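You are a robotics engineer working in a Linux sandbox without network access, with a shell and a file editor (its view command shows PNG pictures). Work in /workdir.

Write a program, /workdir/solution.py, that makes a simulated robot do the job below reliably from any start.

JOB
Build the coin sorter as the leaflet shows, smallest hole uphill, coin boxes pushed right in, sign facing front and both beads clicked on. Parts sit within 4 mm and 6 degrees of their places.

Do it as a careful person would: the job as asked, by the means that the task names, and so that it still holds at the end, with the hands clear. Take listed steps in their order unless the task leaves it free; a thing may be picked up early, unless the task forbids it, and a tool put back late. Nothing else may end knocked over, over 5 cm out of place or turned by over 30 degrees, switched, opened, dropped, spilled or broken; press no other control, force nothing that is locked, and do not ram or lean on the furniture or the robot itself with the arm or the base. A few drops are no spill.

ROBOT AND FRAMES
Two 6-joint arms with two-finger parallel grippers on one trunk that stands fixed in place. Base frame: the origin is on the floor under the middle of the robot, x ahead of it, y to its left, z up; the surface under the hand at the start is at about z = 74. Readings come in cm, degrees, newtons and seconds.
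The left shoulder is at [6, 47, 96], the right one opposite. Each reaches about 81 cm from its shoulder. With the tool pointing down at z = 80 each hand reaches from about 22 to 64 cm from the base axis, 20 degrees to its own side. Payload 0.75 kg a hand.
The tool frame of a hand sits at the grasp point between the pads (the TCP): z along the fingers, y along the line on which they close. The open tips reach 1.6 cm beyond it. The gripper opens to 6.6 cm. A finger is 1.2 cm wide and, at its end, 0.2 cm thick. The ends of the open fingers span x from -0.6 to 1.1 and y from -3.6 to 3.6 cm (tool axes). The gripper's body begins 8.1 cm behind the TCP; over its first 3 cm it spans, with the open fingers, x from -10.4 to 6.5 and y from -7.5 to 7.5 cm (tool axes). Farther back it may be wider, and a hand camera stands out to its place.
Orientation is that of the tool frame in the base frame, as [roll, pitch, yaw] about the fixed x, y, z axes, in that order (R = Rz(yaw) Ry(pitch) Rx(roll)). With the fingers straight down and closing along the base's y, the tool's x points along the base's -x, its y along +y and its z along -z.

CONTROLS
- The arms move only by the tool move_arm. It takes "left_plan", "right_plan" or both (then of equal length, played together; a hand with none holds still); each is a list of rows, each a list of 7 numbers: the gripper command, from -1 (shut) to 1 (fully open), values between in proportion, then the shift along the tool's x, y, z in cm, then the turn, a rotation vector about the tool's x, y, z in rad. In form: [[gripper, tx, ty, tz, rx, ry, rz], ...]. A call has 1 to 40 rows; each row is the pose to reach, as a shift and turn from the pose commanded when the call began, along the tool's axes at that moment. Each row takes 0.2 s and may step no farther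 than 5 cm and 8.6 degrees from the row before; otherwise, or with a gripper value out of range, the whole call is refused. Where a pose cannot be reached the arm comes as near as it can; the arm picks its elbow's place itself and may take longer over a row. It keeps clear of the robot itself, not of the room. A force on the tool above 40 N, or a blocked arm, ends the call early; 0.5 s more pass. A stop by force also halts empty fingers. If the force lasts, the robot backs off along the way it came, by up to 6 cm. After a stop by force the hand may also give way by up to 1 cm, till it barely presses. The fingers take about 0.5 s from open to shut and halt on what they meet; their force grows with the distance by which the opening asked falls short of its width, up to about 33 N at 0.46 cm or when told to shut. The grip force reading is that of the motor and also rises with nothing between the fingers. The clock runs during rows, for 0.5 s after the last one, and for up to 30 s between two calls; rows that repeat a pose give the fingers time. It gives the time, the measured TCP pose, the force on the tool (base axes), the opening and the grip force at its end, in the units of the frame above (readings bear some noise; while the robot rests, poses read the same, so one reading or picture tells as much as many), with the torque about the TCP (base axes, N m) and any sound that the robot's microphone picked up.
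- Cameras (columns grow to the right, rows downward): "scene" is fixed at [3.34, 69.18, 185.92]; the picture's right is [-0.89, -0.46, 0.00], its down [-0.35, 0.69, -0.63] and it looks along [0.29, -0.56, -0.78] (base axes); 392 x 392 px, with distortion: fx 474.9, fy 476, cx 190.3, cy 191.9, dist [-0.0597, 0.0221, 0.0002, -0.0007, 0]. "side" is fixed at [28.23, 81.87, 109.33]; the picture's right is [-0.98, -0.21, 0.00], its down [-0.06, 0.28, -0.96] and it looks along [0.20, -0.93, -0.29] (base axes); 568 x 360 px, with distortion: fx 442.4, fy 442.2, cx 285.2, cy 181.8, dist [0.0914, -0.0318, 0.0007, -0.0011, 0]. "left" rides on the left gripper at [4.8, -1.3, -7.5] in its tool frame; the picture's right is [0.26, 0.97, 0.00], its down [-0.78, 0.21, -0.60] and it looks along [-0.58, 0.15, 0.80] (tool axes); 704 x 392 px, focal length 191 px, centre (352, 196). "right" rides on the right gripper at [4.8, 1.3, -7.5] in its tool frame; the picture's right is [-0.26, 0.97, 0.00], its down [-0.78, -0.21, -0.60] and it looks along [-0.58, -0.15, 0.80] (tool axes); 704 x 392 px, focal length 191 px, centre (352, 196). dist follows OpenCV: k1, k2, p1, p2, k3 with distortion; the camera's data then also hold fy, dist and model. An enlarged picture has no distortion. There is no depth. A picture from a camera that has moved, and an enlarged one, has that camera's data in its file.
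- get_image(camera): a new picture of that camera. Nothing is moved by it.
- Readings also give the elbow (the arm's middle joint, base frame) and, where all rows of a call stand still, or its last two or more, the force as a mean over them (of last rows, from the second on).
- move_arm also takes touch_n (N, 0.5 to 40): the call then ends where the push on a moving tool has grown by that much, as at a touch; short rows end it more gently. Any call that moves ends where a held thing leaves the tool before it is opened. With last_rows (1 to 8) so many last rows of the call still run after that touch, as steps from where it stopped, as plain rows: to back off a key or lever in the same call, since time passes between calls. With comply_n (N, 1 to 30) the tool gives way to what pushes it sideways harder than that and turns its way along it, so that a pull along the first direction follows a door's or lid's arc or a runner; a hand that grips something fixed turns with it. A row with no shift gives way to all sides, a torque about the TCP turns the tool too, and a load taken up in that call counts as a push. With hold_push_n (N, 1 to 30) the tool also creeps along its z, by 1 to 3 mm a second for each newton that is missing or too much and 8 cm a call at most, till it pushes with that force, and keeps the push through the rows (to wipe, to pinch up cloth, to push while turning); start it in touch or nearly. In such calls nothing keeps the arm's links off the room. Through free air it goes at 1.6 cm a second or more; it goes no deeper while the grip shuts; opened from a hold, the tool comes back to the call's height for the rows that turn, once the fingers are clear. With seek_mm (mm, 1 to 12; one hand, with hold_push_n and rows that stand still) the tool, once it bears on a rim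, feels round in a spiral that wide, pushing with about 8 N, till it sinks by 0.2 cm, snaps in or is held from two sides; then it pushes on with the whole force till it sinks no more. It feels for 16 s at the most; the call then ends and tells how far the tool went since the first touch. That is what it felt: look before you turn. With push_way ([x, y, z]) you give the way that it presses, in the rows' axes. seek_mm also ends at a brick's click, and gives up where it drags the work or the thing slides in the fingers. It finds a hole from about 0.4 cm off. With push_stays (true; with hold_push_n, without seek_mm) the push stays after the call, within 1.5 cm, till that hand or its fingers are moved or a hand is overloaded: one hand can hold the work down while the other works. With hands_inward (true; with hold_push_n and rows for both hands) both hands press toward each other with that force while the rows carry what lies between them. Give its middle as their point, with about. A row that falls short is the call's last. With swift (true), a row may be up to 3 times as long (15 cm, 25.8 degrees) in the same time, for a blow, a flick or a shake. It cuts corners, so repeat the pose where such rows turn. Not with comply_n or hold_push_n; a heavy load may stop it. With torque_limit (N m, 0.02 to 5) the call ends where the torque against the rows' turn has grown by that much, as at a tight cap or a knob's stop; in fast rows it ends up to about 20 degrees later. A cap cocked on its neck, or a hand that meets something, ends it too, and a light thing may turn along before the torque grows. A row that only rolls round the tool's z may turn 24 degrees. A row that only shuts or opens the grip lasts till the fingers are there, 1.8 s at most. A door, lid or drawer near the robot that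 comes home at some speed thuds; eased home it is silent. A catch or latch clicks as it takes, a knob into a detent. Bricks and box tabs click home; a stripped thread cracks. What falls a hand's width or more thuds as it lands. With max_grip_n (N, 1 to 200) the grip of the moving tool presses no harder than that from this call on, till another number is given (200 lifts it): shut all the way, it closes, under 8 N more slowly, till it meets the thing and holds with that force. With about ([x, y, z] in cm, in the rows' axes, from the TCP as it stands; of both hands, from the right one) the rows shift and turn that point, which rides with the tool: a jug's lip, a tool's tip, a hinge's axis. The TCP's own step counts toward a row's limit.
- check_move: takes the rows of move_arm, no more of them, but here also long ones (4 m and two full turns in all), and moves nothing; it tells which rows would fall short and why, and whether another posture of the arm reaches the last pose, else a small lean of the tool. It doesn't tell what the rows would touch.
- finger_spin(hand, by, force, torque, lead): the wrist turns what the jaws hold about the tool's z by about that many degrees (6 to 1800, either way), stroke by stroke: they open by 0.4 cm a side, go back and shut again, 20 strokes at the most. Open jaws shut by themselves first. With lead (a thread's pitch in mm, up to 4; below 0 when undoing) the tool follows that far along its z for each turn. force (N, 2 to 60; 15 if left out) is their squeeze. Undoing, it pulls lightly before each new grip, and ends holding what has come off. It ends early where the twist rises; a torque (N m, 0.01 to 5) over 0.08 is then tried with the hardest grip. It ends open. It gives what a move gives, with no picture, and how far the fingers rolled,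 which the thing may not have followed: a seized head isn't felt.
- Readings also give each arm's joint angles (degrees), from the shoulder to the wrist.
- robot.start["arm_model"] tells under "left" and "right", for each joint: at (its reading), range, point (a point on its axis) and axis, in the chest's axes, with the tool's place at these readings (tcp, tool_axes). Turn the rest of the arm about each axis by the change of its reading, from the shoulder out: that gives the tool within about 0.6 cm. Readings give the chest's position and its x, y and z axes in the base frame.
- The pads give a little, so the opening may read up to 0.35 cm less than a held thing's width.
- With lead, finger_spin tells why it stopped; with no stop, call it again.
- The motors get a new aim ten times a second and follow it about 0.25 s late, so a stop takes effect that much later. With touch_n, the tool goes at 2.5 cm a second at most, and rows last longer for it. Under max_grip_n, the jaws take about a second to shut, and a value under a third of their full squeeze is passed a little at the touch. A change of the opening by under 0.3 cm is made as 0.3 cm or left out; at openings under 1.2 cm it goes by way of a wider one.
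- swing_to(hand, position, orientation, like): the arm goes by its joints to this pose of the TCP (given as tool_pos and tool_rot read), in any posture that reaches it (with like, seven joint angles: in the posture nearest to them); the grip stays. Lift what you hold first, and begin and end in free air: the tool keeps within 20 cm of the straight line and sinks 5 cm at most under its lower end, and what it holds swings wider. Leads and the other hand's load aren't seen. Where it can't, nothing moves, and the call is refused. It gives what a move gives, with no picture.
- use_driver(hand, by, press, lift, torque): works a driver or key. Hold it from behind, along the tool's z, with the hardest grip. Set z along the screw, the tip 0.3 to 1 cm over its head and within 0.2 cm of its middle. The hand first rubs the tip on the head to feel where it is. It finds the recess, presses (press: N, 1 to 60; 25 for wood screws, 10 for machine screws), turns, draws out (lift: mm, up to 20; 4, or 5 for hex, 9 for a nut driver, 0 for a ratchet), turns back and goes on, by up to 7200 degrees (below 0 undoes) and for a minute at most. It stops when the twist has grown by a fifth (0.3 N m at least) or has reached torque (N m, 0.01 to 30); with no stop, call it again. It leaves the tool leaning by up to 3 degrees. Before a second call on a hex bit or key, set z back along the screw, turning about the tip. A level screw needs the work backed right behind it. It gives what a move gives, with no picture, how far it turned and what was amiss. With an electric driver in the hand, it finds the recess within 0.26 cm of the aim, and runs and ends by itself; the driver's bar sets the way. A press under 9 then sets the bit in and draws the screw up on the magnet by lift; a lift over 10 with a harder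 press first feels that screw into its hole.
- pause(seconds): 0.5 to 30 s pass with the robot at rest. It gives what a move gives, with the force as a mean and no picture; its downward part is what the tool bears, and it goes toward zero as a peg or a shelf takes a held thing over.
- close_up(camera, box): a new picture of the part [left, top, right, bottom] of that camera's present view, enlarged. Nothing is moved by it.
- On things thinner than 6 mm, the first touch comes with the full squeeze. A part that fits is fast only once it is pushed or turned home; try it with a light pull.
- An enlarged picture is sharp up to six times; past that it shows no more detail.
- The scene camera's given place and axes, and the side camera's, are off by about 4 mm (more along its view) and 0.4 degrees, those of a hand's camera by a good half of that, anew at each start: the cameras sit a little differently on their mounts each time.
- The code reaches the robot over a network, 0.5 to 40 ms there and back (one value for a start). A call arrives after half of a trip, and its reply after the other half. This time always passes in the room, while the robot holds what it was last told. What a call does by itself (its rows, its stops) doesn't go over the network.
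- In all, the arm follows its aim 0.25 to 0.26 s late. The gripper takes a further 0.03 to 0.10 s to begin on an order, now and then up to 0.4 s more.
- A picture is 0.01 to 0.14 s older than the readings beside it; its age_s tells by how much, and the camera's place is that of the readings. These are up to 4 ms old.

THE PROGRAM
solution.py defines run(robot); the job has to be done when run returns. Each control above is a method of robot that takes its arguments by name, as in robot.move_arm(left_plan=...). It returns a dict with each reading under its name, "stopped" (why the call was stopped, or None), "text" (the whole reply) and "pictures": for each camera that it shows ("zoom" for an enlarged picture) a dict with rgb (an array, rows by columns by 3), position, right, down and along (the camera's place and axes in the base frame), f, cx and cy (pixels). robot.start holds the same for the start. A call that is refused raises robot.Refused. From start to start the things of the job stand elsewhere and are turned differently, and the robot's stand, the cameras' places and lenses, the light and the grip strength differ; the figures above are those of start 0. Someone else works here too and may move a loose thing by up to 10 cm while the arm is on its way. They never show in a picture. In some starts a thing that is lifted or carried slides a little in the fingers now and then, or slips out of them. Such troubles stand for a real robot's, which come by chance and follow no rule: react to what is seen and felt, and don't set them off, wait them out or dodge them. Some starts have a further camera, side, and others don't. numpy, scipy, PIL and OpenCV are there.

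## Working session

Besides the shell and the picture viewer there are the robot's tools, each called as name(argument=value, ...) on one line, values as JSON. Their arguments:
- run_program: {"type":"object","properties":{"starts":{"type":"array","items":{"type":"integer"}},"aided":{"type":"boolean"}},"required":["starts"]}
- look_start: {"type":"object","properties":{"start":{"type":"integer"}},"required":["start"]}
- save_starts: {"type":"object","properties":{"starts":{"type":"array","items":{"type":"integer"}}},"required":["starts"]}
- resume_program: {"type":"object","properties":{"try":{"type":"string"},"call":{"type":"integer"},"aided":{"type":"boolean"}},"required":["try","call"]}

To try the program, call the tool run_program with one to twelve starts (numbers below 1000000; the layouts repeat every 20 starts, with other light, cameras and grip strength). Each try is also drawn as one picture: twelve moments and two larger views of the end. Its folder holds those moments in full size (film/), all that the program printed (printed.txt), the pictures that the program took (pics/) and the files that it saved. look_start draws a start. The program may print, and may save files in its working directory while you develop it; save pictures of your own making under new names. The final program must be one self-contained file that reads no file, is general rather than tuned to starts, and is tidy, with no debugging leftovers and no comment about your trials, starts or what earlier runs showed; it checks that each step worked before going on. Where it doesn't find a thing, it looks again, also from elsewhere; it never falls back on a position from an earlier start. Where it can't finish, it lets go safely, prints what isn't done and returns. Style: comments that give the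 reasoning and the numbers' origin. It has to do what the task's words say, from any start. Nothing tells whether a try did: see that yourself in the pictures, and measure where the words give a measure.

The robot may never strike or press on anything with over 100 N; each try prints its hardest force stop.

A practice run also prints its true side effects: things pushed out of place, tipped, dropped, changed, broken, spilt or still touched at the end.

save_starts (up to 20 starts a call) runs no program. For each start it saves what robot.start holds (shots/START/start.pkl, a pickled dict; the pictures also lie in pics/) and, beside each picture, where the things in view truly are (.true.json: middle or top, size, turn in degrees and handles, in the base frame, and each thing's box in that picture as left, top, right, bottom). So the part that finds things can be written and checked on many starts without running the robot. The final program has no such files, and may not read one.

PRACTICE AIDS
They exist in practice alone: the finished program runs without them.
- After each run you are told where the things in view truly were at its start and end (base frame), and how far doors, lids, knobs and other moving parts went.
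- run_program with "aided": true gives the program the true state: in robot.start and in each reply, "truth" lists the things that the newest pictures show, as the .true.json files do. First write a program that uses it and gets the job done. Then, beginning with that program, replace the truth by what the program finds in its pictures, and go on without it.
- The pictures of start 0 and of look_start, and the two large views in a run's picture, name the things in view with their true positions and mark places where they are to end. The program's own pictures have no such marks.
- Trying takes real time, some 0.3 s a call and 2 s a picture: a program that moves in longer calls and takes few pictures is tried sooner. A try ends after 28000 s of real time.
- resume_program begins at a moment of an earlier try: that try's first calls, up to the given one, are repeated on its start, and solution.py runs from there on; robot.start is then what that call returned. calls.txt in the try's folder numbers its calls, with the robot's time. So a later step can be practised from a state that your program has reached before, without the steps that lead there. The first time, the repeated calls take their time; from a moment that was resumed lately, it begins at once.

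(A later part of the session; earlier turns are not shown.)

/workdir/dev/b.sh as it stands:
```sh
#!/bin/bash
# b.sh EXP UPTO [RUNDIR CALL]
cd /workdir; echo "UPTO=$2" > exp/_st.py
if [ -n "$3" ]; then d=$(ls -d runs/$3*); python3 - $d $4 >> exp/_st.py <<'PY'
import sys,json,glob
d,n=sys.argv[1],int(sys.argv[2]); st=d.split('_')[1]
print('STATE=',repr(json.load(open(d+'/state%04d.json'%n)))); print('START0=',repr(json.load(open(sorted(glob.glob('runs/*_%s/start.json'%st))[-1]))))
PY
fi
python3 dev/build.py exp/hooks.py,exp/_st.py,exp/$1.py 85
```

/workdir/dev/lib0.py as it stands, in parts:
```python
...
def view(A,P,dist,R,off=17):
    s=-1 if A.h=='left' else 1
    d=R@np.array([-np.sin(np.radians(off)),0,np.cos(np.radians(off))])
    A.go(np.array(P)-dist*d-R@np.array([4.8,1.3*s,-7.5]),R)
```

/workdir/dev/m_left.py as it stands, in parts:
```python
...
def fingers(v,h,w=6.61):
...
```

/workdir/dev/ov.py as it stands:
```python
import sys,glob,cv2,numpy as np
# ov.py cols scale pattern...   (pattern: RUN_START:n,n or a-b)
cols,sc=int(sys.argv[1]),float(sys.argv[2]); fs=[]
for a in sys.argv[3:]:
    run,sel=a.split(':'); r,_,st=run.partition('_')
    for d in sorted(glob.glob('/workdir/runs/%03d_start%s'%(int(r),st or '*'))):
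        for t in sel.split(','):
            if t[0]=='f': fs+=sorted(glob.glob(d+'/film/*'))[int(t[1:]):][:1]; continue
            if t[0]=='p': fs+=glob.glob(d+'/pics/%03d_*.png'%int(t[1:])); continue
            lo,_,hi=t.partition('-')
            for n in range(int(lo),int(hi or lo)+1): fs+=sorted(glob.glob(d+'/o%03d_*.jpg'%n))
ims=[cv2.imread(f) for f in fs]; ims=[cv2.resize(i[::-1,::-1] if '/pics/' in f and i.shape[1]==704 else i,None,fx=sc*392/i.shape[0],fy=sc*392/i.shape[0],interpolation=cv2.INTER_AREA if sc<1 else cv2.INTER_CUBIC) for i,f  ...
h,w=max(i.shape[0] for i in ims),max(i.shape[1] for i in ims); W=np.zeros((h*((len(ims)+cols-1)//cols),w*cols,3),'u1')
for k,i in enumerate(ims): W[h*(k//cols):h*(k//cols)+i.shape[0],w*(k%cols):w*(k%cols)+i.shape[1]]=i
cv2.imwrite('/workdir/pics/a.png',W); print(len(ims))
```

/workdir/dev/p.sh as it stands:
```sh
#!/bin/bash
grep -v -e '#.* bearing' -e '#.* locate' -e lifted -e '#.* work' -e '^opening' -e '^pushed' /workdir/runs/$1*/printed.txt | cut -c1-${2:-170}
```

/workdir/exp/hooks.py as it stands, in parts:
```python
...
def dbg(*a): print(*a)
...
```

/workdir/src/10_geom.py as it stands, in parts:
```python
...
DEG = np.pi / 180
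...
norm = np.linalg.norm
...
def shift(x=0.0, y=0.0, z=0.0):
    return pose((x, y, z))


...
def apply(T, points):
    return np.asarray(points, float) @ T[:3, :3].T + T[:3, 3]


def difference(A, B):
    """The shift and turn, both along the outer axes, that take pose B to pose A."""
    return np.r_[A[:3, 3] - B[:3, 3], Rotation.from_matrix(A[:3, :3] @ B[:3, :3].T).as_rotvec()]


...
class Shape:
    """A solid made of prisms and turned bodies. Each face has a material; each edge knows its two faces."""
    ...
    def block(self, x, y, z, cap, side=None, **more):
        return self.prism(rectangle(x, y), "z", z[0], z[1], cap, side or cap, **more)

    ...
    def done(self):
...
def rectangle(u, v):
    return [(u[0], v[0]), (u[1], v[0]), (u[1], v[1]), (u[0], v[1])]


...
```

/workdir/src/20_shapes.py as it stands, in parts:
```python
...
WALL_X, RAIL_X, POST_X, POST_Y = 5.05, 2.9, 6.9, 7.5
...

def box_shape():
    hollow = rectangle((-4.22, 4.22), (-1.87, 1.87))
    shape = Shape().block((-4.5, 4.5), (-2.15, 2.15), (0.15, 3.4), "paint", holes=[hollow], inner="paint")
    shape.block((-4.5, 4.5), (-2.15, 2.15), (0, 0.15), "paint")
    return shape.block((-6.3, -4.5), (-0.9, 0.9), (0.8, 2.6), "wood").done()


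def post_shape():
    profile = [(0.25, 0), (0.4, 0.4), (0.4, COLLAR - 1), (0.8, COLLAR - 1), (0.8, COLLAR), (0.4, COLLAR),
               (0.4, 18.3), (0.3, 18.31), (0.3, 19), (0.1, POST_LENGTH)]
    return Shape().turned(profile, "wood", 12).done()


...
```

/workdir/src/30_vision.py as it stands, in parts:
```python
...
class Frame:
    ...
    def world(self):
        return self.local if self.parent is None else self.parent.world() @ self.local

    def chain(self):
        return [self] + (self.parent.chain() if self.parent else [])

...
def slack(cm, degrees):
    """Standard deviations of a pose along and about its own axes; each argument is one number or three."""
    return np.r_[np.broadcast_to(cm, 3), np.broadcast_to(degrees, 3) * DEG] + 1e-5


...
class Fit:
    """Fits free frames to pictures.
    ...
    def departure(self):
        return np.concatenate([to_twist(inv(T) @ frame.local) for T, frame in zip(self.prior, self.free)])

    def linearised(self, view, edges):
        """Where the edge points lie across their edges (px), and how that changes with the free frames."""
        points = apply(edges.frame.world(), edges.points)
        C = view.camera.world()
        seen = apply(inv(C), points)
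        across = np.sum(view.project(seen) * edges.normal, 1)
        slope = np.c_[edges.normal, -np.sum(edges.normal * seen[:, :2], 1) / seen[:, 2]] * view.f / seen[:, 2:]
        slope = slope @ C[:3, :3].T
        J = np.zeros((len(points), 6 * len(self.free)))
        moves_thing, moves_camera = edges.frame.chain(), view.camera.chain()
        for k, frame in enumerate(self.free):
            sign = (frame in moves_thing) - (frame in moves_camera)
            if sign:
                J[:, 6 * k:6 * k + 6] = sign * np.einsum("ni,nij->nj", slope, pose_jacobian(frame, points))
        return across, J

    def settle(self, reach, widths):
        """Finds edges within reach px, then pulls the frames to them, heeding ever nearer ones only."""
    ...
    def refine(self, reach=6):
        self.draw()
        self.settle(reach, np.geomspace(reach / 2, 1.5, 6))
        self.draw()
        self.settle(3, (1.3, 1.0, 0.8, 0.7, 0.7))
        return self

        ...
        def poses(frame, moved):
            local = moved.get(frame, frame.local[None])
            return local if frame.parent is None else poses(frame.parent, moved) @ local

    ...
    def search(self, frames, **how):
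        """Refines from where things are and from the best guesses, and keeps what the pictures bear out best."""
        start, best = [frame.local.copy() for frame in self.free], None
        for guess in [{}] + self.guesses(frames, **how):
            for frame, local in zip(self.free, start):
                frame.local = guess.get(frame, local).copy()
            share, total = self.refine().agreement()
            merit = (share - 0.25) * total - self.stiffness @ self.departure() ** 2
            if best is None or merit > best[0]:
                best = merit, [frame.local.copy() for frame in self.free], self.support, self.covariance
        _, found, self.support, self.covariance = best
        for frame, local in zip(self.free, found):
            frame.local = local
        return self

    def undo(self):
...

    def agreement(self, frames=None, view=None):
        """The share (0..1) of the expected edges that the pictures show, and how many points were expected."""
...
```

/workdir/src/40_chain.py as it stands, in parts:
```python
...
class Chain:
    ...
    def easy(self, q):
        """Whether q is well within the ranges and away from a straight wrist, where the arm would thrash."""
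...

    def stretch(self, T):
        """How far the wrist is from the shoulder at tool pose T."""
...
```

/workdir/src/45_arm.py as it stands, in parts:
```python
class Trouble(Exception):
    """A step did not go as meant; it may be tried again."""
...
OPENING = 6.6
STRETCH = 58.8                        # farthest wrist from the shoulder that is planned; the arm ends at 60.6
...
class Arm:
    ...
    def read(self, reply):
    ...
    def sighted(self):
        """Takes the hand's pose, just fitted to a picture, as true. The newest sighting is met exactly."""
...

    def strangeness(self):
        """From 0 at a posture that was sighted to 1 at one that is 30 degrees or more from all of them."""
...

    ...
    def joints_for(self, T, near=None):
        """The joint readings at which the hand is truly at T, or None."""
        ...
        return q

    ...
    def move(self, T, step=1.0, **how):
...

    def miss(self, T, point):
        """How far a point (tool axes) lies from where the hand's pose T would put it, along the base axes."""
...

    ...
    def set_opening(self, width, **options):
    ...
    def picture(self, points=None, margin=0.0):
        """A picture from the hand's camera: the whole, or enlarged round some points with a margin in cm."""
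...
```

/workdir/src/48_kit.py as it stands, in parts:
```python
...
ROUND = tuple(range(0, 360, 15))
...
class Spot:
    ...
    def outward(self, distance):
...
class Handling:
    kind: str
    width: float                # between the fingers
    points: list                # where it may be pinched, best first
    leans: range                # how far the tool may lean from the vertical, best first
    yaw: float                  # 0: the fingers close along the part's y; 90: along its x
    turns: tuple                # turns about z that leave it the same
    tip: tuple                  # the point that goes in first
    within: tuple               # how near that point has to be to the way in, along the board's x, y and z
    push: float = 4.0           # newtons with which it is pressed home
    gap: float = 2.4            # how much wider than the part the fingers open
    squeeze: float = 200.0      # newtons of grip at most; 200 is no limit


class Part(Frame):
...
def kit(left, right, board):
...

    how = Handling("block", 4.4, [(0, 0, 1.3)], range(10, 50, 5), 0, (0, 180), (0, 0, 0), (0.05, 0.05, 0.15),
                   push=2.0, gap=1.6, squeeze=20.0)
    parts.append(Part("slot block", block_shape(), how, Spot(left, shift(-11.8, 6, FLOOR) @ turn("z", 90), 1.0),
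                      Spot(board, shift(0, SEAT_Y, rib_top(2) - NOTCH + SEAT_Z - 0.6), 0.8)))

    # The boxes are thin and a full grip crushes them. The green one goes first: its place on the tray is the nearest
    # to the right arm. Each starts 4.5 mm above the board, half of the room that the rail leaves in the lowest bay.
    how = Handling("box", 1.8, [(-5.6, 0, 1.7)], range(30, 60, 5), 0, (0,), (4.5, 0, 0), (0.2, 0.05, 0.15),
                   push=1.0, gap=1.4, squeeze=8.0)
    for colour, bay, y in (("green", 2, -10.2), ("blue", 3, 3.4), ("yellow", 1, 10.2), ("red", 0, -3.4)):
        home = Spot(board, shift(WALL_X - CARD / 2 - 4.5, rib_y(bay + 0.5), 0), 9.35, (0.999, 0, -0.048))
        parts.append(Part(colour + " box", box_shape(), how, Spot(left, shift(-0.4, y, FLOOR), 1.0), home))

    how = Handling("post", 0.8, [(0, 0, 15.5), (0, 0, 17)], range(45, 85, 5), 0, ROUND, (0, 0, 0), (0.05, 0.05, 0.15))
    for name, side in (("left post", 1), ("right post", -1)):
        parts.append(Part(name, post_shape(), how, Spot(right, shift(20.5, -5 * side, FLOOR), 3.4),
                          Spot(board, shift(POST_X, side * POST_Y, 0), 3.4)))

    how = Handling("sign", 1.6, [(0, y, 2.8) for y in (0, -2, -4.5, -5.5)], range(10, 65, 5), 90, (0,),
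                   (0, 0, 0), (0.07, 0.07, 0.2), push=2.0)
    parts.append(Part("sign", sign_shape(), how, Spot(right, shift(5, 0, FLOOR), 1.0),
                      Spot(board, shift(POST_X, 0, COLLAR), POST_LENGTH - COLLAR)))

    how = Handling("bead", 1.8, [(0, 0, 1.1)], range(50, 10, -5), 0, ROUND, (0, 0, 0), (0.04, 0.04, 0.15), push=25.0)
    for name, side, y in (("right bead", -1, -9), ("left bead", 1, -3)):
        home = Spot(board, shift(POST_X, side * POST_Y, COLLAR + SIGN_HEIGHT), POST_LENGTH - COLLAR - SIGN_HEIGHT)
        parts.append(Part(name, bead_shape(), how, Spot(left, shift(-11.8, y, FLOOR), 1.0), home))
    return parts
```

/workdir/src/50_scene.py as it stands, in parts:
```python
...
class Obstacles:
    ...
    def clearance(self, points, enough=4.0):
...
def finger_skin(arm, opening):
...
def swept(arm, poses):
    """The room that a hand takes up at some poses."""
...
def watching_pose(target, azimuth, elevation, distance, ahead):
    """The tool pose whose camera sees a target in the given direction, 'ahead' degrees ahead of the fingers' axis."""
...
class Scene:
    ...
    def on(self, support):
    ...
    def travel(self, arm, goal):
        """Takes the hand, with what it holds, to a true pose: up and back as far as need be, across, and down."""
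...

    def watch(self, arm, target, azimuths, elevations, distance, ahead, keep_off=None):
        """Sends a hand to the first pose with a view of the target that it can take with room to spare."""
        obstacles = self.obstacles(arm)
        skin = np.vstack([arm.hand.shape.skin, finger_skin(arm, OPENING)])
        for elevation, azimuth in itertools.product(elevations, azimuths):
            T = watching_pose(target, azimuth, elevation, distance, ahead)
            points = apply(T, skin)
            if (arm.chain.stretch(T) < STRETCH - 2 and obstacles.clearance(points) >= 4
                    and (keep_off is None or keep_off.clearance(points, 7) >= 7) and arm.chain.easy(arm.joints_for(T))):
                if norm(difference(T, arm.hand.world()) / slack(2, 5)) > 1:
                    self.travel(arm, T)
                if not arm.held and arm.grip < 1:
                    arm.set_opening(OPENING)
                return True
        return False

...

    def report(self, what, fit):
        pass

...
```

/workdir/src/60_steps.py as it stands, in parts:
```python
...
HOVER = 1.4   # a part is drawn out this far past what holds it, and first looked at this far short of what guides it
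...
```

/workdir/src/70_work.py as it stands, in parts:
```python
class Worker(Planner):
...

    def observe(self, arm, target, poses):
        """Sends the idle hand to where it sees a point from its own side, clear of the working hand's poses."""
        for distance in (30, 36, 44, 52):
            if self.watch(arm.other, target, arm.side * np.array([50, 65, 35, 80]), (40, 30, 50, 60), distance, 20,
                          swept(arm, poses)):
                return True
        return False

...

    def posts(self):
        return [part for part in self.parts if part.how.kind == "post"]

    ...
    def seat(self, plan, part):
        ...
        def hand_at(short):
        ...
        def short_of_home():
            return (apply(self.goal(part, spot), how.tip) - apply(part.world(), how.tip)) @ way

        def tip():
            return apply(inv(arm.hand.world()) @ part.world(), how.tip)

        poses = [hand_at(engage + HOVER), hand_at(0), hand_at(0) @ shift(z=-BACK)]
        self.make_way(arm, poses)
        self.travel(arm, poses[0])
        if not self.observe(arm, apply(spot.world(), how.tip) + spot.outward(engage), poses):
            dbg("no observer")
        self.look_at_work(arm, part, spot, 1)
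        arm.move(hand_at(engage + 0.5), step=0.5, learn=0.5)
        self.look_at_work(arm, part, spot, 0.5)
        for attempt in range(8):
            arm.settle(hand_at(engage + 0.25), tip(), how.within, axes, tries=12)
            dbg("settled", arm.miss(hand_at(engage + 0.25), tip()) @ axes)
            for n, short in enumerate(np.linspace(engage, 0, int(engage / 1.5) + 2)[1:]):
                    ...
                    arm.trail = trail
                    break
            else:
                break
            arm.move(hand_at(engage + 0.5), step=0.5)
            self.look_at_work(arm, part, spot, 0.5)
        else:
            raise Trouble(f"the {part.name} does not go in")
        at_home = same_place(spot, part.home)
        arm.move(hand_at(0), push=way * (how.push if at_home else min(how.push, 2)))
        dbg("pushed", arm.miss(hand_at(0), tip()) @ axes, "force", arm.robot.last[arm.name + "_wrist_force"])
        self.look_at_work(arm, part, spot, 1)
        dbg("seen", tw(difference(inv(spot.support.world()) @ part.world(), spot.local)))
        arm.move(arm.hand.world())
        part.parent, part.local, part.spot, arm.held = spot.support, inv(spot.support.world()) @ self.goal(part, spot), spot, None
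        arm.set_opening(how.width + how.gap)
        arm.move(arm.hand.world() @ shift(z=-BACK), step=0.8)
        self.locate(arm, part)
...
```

View /workdir/pics/a.png

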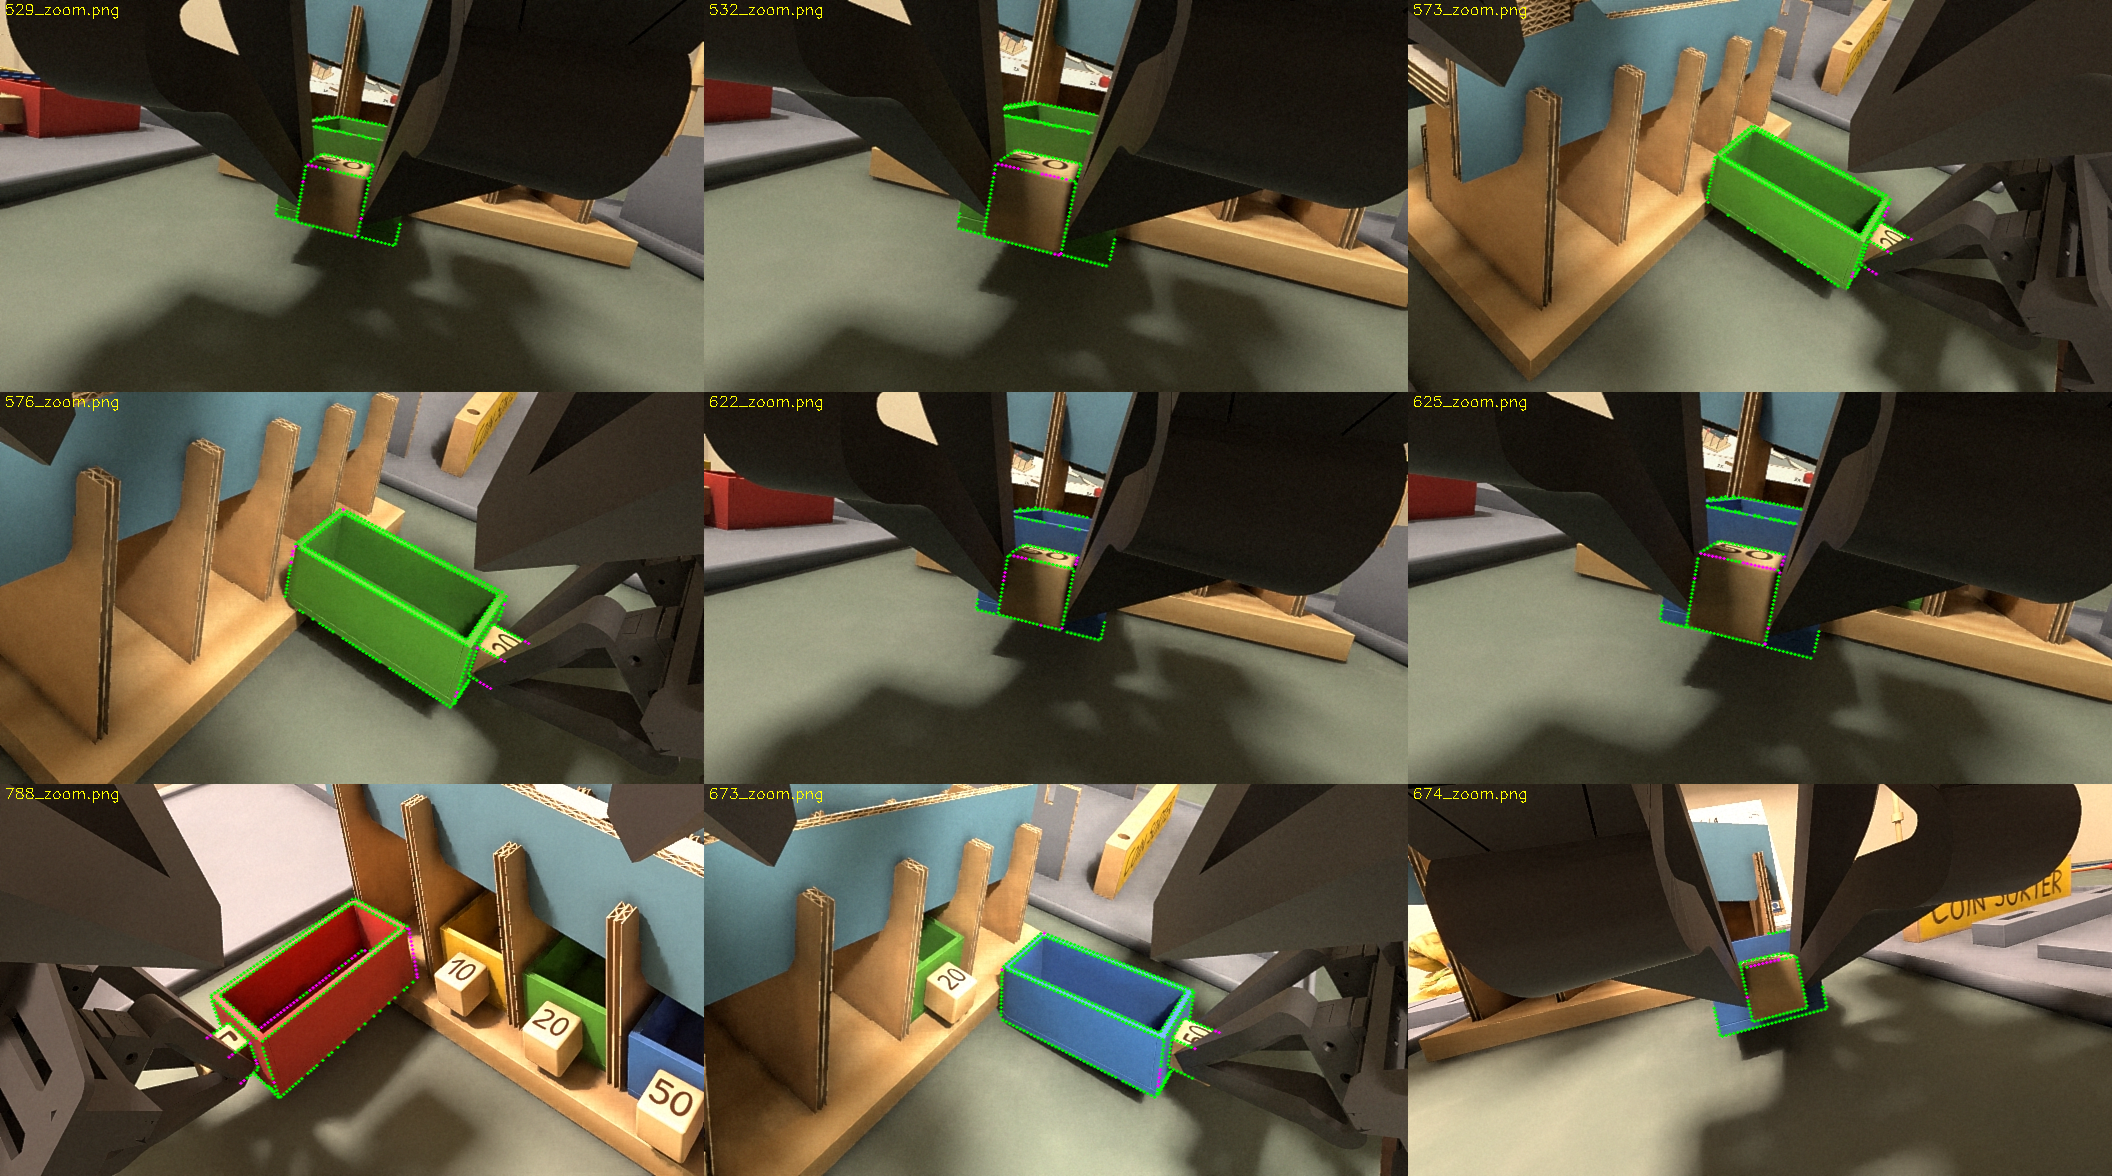

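```bash
cd /workdir; python3 - <<'EOF'
p='src/20_shapes.py'; s=open(p).read()
a=s.index("def box_shape"); b=s.index("def post_shape")
s=s[:a]+'''def box_shape():
    hollow = rectangle((-4.0, 4.2), (-1.85, 1.85))
    shape = Shape().block((-4.3, 4.5), (-2.15, 2.15), (0.15, 3.4), "paint", holes=[hollow], inner="paint")
    shape.block((-4.3, 4.5), (-2.15, 2.15), (0, 0.15), "paint")
    return shape.block((-6.3, -4.3), (-0.89, 0.89), (0.85, 2.6), "wood").done()


'''+s[b:]
open(p,'w').write(s)

p='src/30_vision.py'; s=open(p).read()
s=s.replace("""            merit = (share - 0.25) * total - self.stiffness @ self.departure() ** 2
""","""            merit = (share - 0.25) * total - self.surprise()
""")
s=s.replace("""    def linearised(self, view, edges):""","""    def surprise(self):
        \"\"\"The sum of squares of how far the free frames have moved, in units of their slack.\"\"\"
        return self.stiffness @ self.departure() ** 2

    def linearised(self, view, edges):""")
open(p,'w').write(s)

p='src/48_kit.py'; s=open(p).read()
s=s.replace('[(-5.6, 0, 1.7)]','[(-5.5, 0, 1.7)]')
s=s.replace("""    squeeze: float = 200.0      # newtons of grip at most; 200 is no limit
""","""    squeeze: float = 200.0      # newtons of grip at most; 200 is no limit
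    details: tuple = ()         # points that the other hand takes enlarged pictures of
""")
s=s.replace("""range(45, 85, 5), 0, ROUND, (0, 0, 0), (0.05, 0.05, 0.15))""","""range(45, 85, 5), 0, ROUND, (0, 0, 0), (0.05, 0.05, 0.15),
                   details=((0, 0, 0),))""")
s=s.replace("""(0, 0, 0), (0.07, 0.07, 0.2), push=2.0)""","""(0, 0, 0), (0.07, 0.07, 0.2), push=2.0, details=((0, -POST_Y, 0), (0, POST_Y, 0)))""")
s=s.replace("""(0.04, 0.04, 0.15), push=25.0)""","""(0.04, 0.04, 0.15), push=25.0,
                   details=((0, 0, 0),))""")
open(p,'w').write(s)

p='src/50_scene.py'; s=open(p).read()
a=s.index("    def watch("); b=s.index("    def report(")
s=s[:a]+'''    def watch(self, arm, target, azimuths, elevations, distance, ahead, keep_off=None, visible=()):
        """Sends a hand to the first pose with a view of the target that it can take with room to spare.

        keep_off: the room that the other hand is going to need. visible: points that nothing may hide.
        """
        obstacles, things = self.obstacles(arm), self.obstacles(arm.other, other_arm=False)
        skin = np.vstack([arm.hand.shape.skin, finger_skin(arm, OPENING)])
        for elevation, azimuth in itertools.product(elevations, azimuths):
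            T = watching_pose(target, azimuth, elevation, distance, ahead)
            points, lens = apply(T, skin), (T @ arm.camera.local)[:3, 3]
            rays = [point + np.arange(2, distance)[:, None] * (lens - point) / distance for point in visible]
            if (arm.chain.stretch(T) < STRETCH - 2 and obstacles.clearance(points) >= 4
                    and (keep_off is None or keep_off.clearance(points, 7) >= 7)
                    and all(things.clearance(ray) > 0.5 and keep_off.clearance(ray) > 0.3 for ray in rays)
                    and arm.chain.easy(arm.joints_for(T))):
                if norm(difference(T, arm.hand.world()) / slack(2, 5)) > 1:
                    self.travel(arm, T)
                if not arm.held and arm.grip < 1:
                    arm.set_opening(OPENING)
                return True
        return False

    # ---- looking

    def sight(self, arm, counted, points=None, margin=0.0):
        """A new picture, with all that may hide things in it and the things whose edges count."""
        drawn = self.things() + arm.fingers + [arm.other.hand, *arm.other.fingers, *arm.other.links]
        return arm.picture(points, margin), drawn, counted

    def bearing(self, arm, support, sight):
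        """Finds a hand's true pose from its picture of a tray or the board with what stands on it."""
        strange = arm.strangeness()
        sights, hand = [(*sight[:2], self.on(support))], slack(0.2 + 0.7 * strange, 0.4 + 2 * strange)
        # The trays and the board lie loose, and each part that is drawn out or set in may shift them a little.
        fit = Fit(sights, {arm.hand: hand, support: slack((0.15, 0.15, 0), (0, 0, 0.4))})
        if strange > 0.3 or fit.refine().agreement()[0] < 0.68:
            fit.undo()
            fit.search([arm.hand])
        share, total = fit.agreement()
        if total > 150 and (share < 0.6 or fit.surprise() > 25):
            # That explains the picture badly: something may have given the support a shove.
            self.report("bearing doubtful", fit)
            found = arm.hand.local.copy(), support.local.copy()
            fit.undo()
            shoved = Fit(sights, {arm.hand: hand, support: slack((1.5, 1.5, 0), (0, 0, 5))})
            if shoved.search([support, arm.hand], count=5000).agreement()[0] > share - 0.02:
                fit = shoved
            else:
                arm.hand.local, support.local = found
        self.report("bearing", fit)
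        share, total = fit.agreement()
        if share < 0.52 or total < 40 or fit.surprise() > 25:
            fit.undo()
            return False
        return True

'''+s[b:]
open(p,'w').write(s)

p='src/70_work.py'; s=open(p).read()
a=s.index("    def observe("); b=s.index("    def posts(")
s=s[:a]+'''    def observe(self, arm, part, spot, poses):
        """Sends the idle hand to where it sees the way in from its own side, clear of the working hand's poses."""
        entry = shift(*spot.outward(spot.engage)) @ spot.world()
        details = [apply(entry, point) for point in part.how.details]
        for visible, distance in itertools.product((details, ()) if details else ((),), (30, 36, 44, 52)):
            if self.watch(arm.other, apply(entry, part.how.tip), arm.side * np.array([50, 65, 35, 80]),
                          (50, 40, 60, 30) if details else (40, 30, 50, 60), distance, 20, swept(arm, poses), visible):
                dbg("observer", distance, len(visible), arm.other.camera.world()[:3, 3] - apply(entry, part.how.tip))
                return
        raise Trouble(f"the {arm.other.name} hand finds no place to watch from")

    def look_at_work(self, arm, part, spot, doubt):
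        """Fits both hands and the part in the fingers to pictures from both hands."""
        region = np.vstack([apply(T, part.shape.points) for T in (part.world(), spot.world())])
        counted, sights, free = self.on(spot.support) + [part], [], {}
        for eye in (arm.other, arm):
            strange = eye.strangeness()
            sights.append(self.sight(eye, counted, region, 3 + 2 * strange))
            # The working hand's own view may be all but filled by the part; the other's has to be clear.
            if not self.bearing(eye, spot.support, sights[-1]) and eye is not arm:
                raise Trouble(f"the {spot.support.name} is not where it was")
            free[eye.hand] = slack(0.15 + 0.5 * strange, 0.3 + 1.2 * strange)
        sights += [self.sight(arm.other, counted, apply(part.world(), [point]), 4) for point in part.how.details]
        if part.how.kind in ("sign", "bead"):
            free.update({post: doubt * slack(0.02, (0.5, 0.5, 0)) for post in self.posts()})
        free[arm.pads] = doubt * slack((0.2, 0.06, 0.2), (0.8, 2.0, 0.8))
        fit = Fit(sights, free).refine(8)
        if doubt >= 1 or fit.agreement([part])[0] < 0.65:
            # The part may have slid or swung between the fingers.
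            fit.undo()
            moved = [(view, drawn, counted if view.camera is arm.camera else [part]) for view, drawn, _ in sights]
            wide = {arm.hand: free[arm.hand], arm.pads: slack((0.5, 0.06, 0.5), (0.8, 7, 0.8))}
            self.report("search " + part.name, Fit(moved, wide).search([arm.hand, arm.pads]))
            fit = Fit(sights, free).refine(8)
        self.report("work " + part.name, fit)
        if fit.agreement([part])[0] < 0.5:
            raise Trouble(f"the {part.name} is not seen in the fingers")
        for eye in self.arms:
            eye.sighted()

'''+s[b:]
a=s.index("        if not self.observe("); b=s.index("        at_home = same_place")
s=s[:a]+'''        self.observe(arm, part, spot, poses)
        # A part that has swung in the fingers is first set straight, well short of the way in.
        for _ in range(4):
            self.look_at_work(arm, part, spot, 1)
            if norm(difference(hand_at(engage + HOVER), arm.hand.world())[3:]) < 2.5 * DEG:
                break
            arm.move(hand_at(engage + HOVER), step=0.5, learn=0.5)
        # Where it meets the rim, it is tried again, later also a little to each side.
        across = axes @ np.diag(3 * np.array(how.within))[:, np.argsort(np.abs(spot.way))[:2]]
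        for aside in ((0, 0), (0, 0), (1, 0), (-1, 0), (0, 1), (0, -1), (1, 1), (-1, -1), (1, -1), (-1, 1)):
            aside = shift(*across @ aside)
            arm.move(hand_at(engage + 0.5), step=0.5, learn=0.5)
            self.look_at_work(arm, part, spot, 0.5)
            arm.settle(aside @ hand_at(engage + 0.25), tip(), how.within, axes, tries=12)
            dbg("settled", arm.miss(hand_at(engage + 0.25), tip()) @ axes)
            for n, short in enumerate(np.linspace(max(engage - 0.75, 0), 0, int(engage / 1.4) + 1 + (engage > 0.75))):
                trail = arm.trail
                arm.move(aside @ hand_at(short), step=0.35, learn=0.4)
                dbg(" in", round(short, 2), arm.miss(hand_at(short), tip()) @ axes)
                if engage > 5 and n % 2 == 0 and short > 0:
                    self.look_at_work(arm, part, spot, 0.5)
                if short_of_home() > short + 0.42:
                    arm.trail = trail
                    break
            else:
                break
        else:
            raise Trouble(f"the {part.name} does not go in")
'''+s[b:]
s=s.replace("arm.move(hand_at(0), push=","arm.move(aside @ hand_at(0), push=")
open(p,'w').write(s)
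EOF
dev/b.sh e5 19 020_start0 596
```

```text
(no output)
```

resume_program(try="020_start0", call=596)

```text
start 0: the program ran to its end; ended at 1474 s after 341 calls; force stops 0; side effects: cs post0 is still touched; picture: runs/022_start0/film.png
truly, at the start (base frame, cm): stop wall middle [38.4, -37.7, 77.7], turned -85.0 degrees; upright rib middle [56.0, 18.7, 81.0], turned -90.0 degrees; upright rib middle [56.0, 33.7, 80.5], turned -90.0 degrees; upright rib middle [56.0, 13.7, 80.1], turned -90.0 degrees; upright rib middle [56.0, 23.7, 79.6], turned -90.0 degrees; upright rib middle [56.0, 28.7, 79.6], turned -90.0 degrees; holed ramp middle [32.9, -38.2, 75.6], turned -85.0 degrees; side rail middle [53.7, -36.2, 80.0], turned -85.0 degrees; side rail middle [48.9, -36.7, 80.0], turned -85.0 degrees; coin slot block middle [33.2, 29.7, 75.6], turned 0.0 degrees; coin box middle [43.7, 20.3, 76.1], turned -90.0 degrees; coin box middle [43.7, 33.9, 76.1], turned -90.0 degrees; coin box middle [43.7, 13.5, 76.1], turned -90.0 degrees; coin box middle [43.7, 27.1, 76.1], turned -90.0 degrees; sign post middle [58.3, -30.8, 84.1], turned -85.0 degrees; sign post middle [59.3, -40.8, 84.1], turned -85.0 degrees
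truly, at the end (base frame, cm): stop wall middle [53.5, -6.5, 77.5], turned -91.0 degrees; upright rib middle [48.6, 4.0, 80.8], turned -91.0 degrees; upright rib middle [48.5, -1.2, 80.4], turned -91.0 degrees; upright rib middle [48.5, -6.4, 79.9], turned -91.0 degrees; upright rib middle [48.4, -11.6, 79.4], turned -91.0 degrees; upright rib middle [48.3, -16.8, 79.4], turned -91.0 degrees; holed ramp middle [48.5, -4.8, 85.2], turned -91.0 degrees; side rail middle [45.6, -5.5, 84.9], turned -91.0 degrees; side rail middle [51.4, -5.6, 84.9], turned -91.0 degrees; coin slot block middle [48.7, 4.3, 90.0], turned -91.0 degrees; coin box middle [47.8, 1.4, 77.4], turned -91.0 degrees; coin box middle [47.7, -3.8, 77.4], turned -91.0 degrees; coin box middle [47.6, -8.9, 77.4], turned -91.0 degrees; coin box middle [47.6, -14.0, 77.4], turned -91.0 degrees; sign post middle [55.0, -14.3, 88.9], turned -139.0 degrees; sign post middle [55.4, 1.0, 85.4], turned -65.0 degrees
-0.03 -0.01 0.05 -0.66 4.83 0.25] right post 0.92/309
  #323 work right post 0.74/2373 left ha[-0.04 0.01 0.05 0.01 0.04 0.05] right h[ 0.  0.02 -0.02 -0.24 -0.01 0.08] pads[-0.  -0.  0.  -0.07 0.06 -0.01] right post 0.92/314
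settled [ 0.04 -0.19 -0.  ]
 in 2.65 [ 0.53 -0.11  0.93]
  #324 bearing 0.81/621 left ha[ 0.02 -0.01 -0.02 0.06 0.01 -0.01] board[ 0.01 -0.01 -0.  0.  -0.  0.01]
  #325 bearing 0.00/0 right h[ 0. 0. -0. -0. -0. 0.] board[ 0. 0. 0. -0. 0. -0.]
  #326 search right post 0.91/312 right h[-0.05 0.01 -0.06 -0.05 0.14 0.1 ] pads[-0.02 0.  0.04 -0.34 5.39 0.33] right post 0.91/312
  #327 work right post 0.74/2355 left ha[-0.03 0.  0.04 -0.01 0.04 0.06] right h[ 0.02 -0.  -0.  -0.03 -0.  0.06] pads[-0.  -0.  0.  -0.02 -0.01 0.01] right post 0.91/311
settled [0.18 0.18 0.1 ]
 in 2.65 [0.74 0.11 0.97]
  #328 bearing 0.81/624 left ha[ 0.  0.01 -0.04 -0.03 -0.03 -0.09] board[-0.  -0.01 -0.  0.  -0.  -0.08]
  #329 bearing 0.00/0 right h[ 0. 0. 0. -0. -0. 0.] board[ 0. 0. 0. -0. -0. 0.]
  #330 search right post 0.90/311 right h[-0.01 0.04 0.  -0.01 0.09 0.07] pads[ 0.  0.01 -0.03 0.06 5.26 -0.03] right post 0.90/311
  #331 work right post 0.74/2356 left ha[-0.03 -0.  0.05 -0.01 0.01 0.06] right h[ 0.01 0.  -0.01 -0.  -0.02 0.05] pads[ 0.  0.  -0.  0.02 -0.01 -0.01] right post 0.90/311
settled [-0.16 -0.2  -0.05]
 in 2.65 [ 0.29 -0.05  0.96]
  #332 bearing 0.81/621 left ha[ 0.03 -0.01 -0.03 0.07 -0.08 -0.03] board[ 0.01 -0.02 -0.  0.  -0.  -0.02]
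  #333 bearing 0.00/0 right h[ 0. 0. 0. -0. -0. -0.] board[0. 0. 0. 0. 0. 0.]
  #334 search right post 0.89/314 right h[-0.02 0.09 -0.07 0.06 -0.01 -0.16] pads[-0.01 0.01 0.02 0.16 4.52 -0.09] right post 0.89/314
  #335 work right post 0.74/2376 left ha[-0.04 0.01 0.07 0.02 0.03 0.08] right h[-0.  0.07 -0.04 0.03 -0.05 -0.11] pads[-0.  0.  0.  0.01 -0.  0. ] right post 0.89/316
settled [ 0.18 -0.13  0.03]
 in 2.65 [ 0.48 -0.06  1.03]
  #336 bearing 0.82/631 left ha[ 0.02 0.01 -0.04 -0.01 0.04 -0.03] board[-0.  -0.02 -0.  0.  -0.  -0.03]
  #337 bearing 0.00/0 right h[ 0. 0. 0. -0. -0. -0.] board[0. 0. 0. 0. 0. 0.]
  #338 search right post 0.89/319 right h[ 0.06 0.01 -0.05 -0.26 -0.04 -0.15] pads[-0.02 -0.01 0.03 -0.7  3.56 0.28] right post 0.89/319
  #339 work right post 0.74/2409 left ha[-0.04 0.  0.05 -0.02 0.05 0.08] right h[ 0.02 0.03 -0.03 -0.26 -0.15 0.08] pads[-0.  -0.  0.  -0.12 0.14 -0.08] right post 0.90/317
settled [-0.18  0.12 -0.  ]
 in 2.65 [0.32 0.18 1.01]
TROUBLE the right post does not go in
```

```bash
cd /workdir; dev/p.sh 022 200 | grep -v search | head -100; grep -n -E 'work (left|right) post' runs/022_start0/printed.txt | cut -c1-40 | head -12
```

```text
== blue box right lean 40 [-5.5  0.   1.7] to [ 0.25 -7.8   0.  ]
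pinch miss [ 0.08 -0.02  0.02]
observer 36 0 [-12.77  24.46  22.86]
settled [-0.03  0.03  0.08]
 in 8.6 [ 0.06 -0.01 -0.05]
 in 7.37 [-0.05  0.04 -0.02]
 in 6.14 [ 0.    0.05 -0.07]
 in 4.91 [ 0.01 -0.01  0.03]
 in 3.69 [0.03 0.07 0.09]
 in 2.46 [-0.06 -0.03  0.  ]
 in 1.23 [-0.02 -0.08 -0.07]
 in 0.0 [-0.05  0.05  0.05]
seen [ 0.08 0.04 0.02 0.06 -0.06 -0.09]
left at [ 0.07 0.04 0.04 -0.02 -0.55 -0. ]
-- checkpoint 645 clock 1058 cpu 9
== yellow box left lean 45 [-5.5  0.   1.7] to [0.25 2.6  0.  ]
pinch miss [ 0.02 -0.04 -0.01]
observer 36 0 [-12.7  -24.19  22.82]
settled [0.06 0.01 0.08]
 in 8.6 [-0.15  0.05 -0.16]
 in 7.37 [ 0.01  0.14 -0.02]
 in 6.14 [0.13 0.05 0.03]
 in 4.91 [-0.1  -0.08 -0.01]
 in 3.69 [-0.03 -0.03 -0.06]
 in 2.46 [-0.    0.09  0.03]
 in 1.23 [-0.01 -0.01 -0.03]
 in 0.0 [-0.06 -0.09  0.09]
seen [-0.04 -0.12 0.14 0.55 -1.03 -1.37]
left at [ 0.05 -0.08 0.02 -0.08 0.02 -0.41]
-- checkpoint 692 clock 1140 cpu 19
== red box left lean 40 [-5.5  0.   1.7] to [0.25 7.8  0.  ]
pinch miss [0.14 0.07 0.1 ]
observer 36 0 [-12.42 -24.28  23.13]
settled [-0.01  0.03 -0.11]
 in 8.6 [-0.07 -0.08 -0.11]
 in 7.37 [-0.02  0.02 -0.14]
 in 6.14 [-0.02 -0.21  0.  ]
 in 4.91 [ 0.16 -0.21  0.16]
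 in 3.69 [-0.12  0.   -0.02]
 in 2.46 [-0.07  0.05 -0.03]
 in 1.23 [-0.13  0.11 -0.04]
 in 0.0 [-0.01  0.04  0.05]
seen [ 0.01 -0.15 0.11 -1.01 -0.88 -1.48]
left at [ 0.05 -0.  0.01 -0.29 0.26 0.22]
-- checkpoint 735 clock 1206 cpu 32
== left post right lean 45 [ 0.   0.  15.5] to [6.9 7.5 0. ]
pinch miss [ 0.12 -0.03  0.08]
observer 30 1 [-4.94 22.51 18.99]
settled [ 0.09 -0.12 -0.13]
 in 2.65 [0.51 0.35 0.83]
settled [-0.02 -0.02 -0.12]
 in 2.65 [0.28 0.19 0.82]
settled [ 0.2  -0.02  0.08]
 in 2.65 [0.57 0.46 0.85]
settled [-0.19  0.04 -0.13]
 in 2.65 [0.31 0.46 0.84]
settled [0.02 0.26 0.19]
 in 2.65 [-0.05 -0.01 -0.28]
 in 1.77 [-0.02 -0.   -0.19]
 in 0.88 [-0.02  0.02 -0.24]
 in 0.0 [0.07 0.21 0.12]
seen [ 0.01 0.04 0.06 -0.49 -0.1 -0.22]
left at [ 0.  -0.01 0.01 -0.12 -0.34 -0.12]
-- checkpoint 827 clock 1340 cpu 51
== right post right lean 45 [ 0.   0.  15.5] to [ 6.9 -7.5  0. ]
pinch miss [-0.1  -0.02  0.08]
observer 44 1 [-6.98 33.25 28.13]
settled [0.12 0.16 0.23]
 in 2.65 [0.57 0.22 0.83]
settled [-0.02  0.01  0.15]
 in 2.65 [0.53 0.09 0.89]
settled [ 0.12  0.   -0.03]
 in 2.65 [0.58 0.06 0.9 ]
settled [-0.13  0.01  0.06]
 in 2.65 [0.42 0.11 0.88]
settled [0.02 0.12 0.14]
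 in 2.65 [0.42 0.11 0.93]
settled [ 0.04 -0.19 -0.  ]
 in 2.65 [ 0.53 -0.11  0.93]
settled [0.18 0.18 0.1 ]
 in 2.65 [0.74 0.11 0.97]
settled [-0.16 -0.2  -0.05]
 in 2.65 [ 0.29 -0.05  0.96]
settled [ 0.18 -0.13  0.03]
 in 2.65 [ 0.48 -0.06  1.03]
settled [-0.18  0.12 -0.  ]
 in 2.65 [0.32 0.18 1.01]
TROUBLE the right post does not go in
154:  #268 work left post 0.76/1354 left
157:  #271 work left post 0.76/1418 left
163:  #275 work left post 0.76/1389 left
169:  #279 work left post 0.75/1390 left
175:  #283 work left post 0.77/1396 left
181:  #287 work left post 0.75/1370 left
191:  #291 work left post 0.77/1436 left
209:  #301 work right post 0.76/2189 lef
212:  #304 work right post 0.76/2315 lef
218:  #308 work right post 0.75/2307 lef
224:  #312 work right post 0.75/2328 lef
229:  #315 work right post 0.71/2324 lef
```

```bash
cd /workdir; python3 dev/ov.py 3 1 22_0:271,287,304,339
```

```text
12
```

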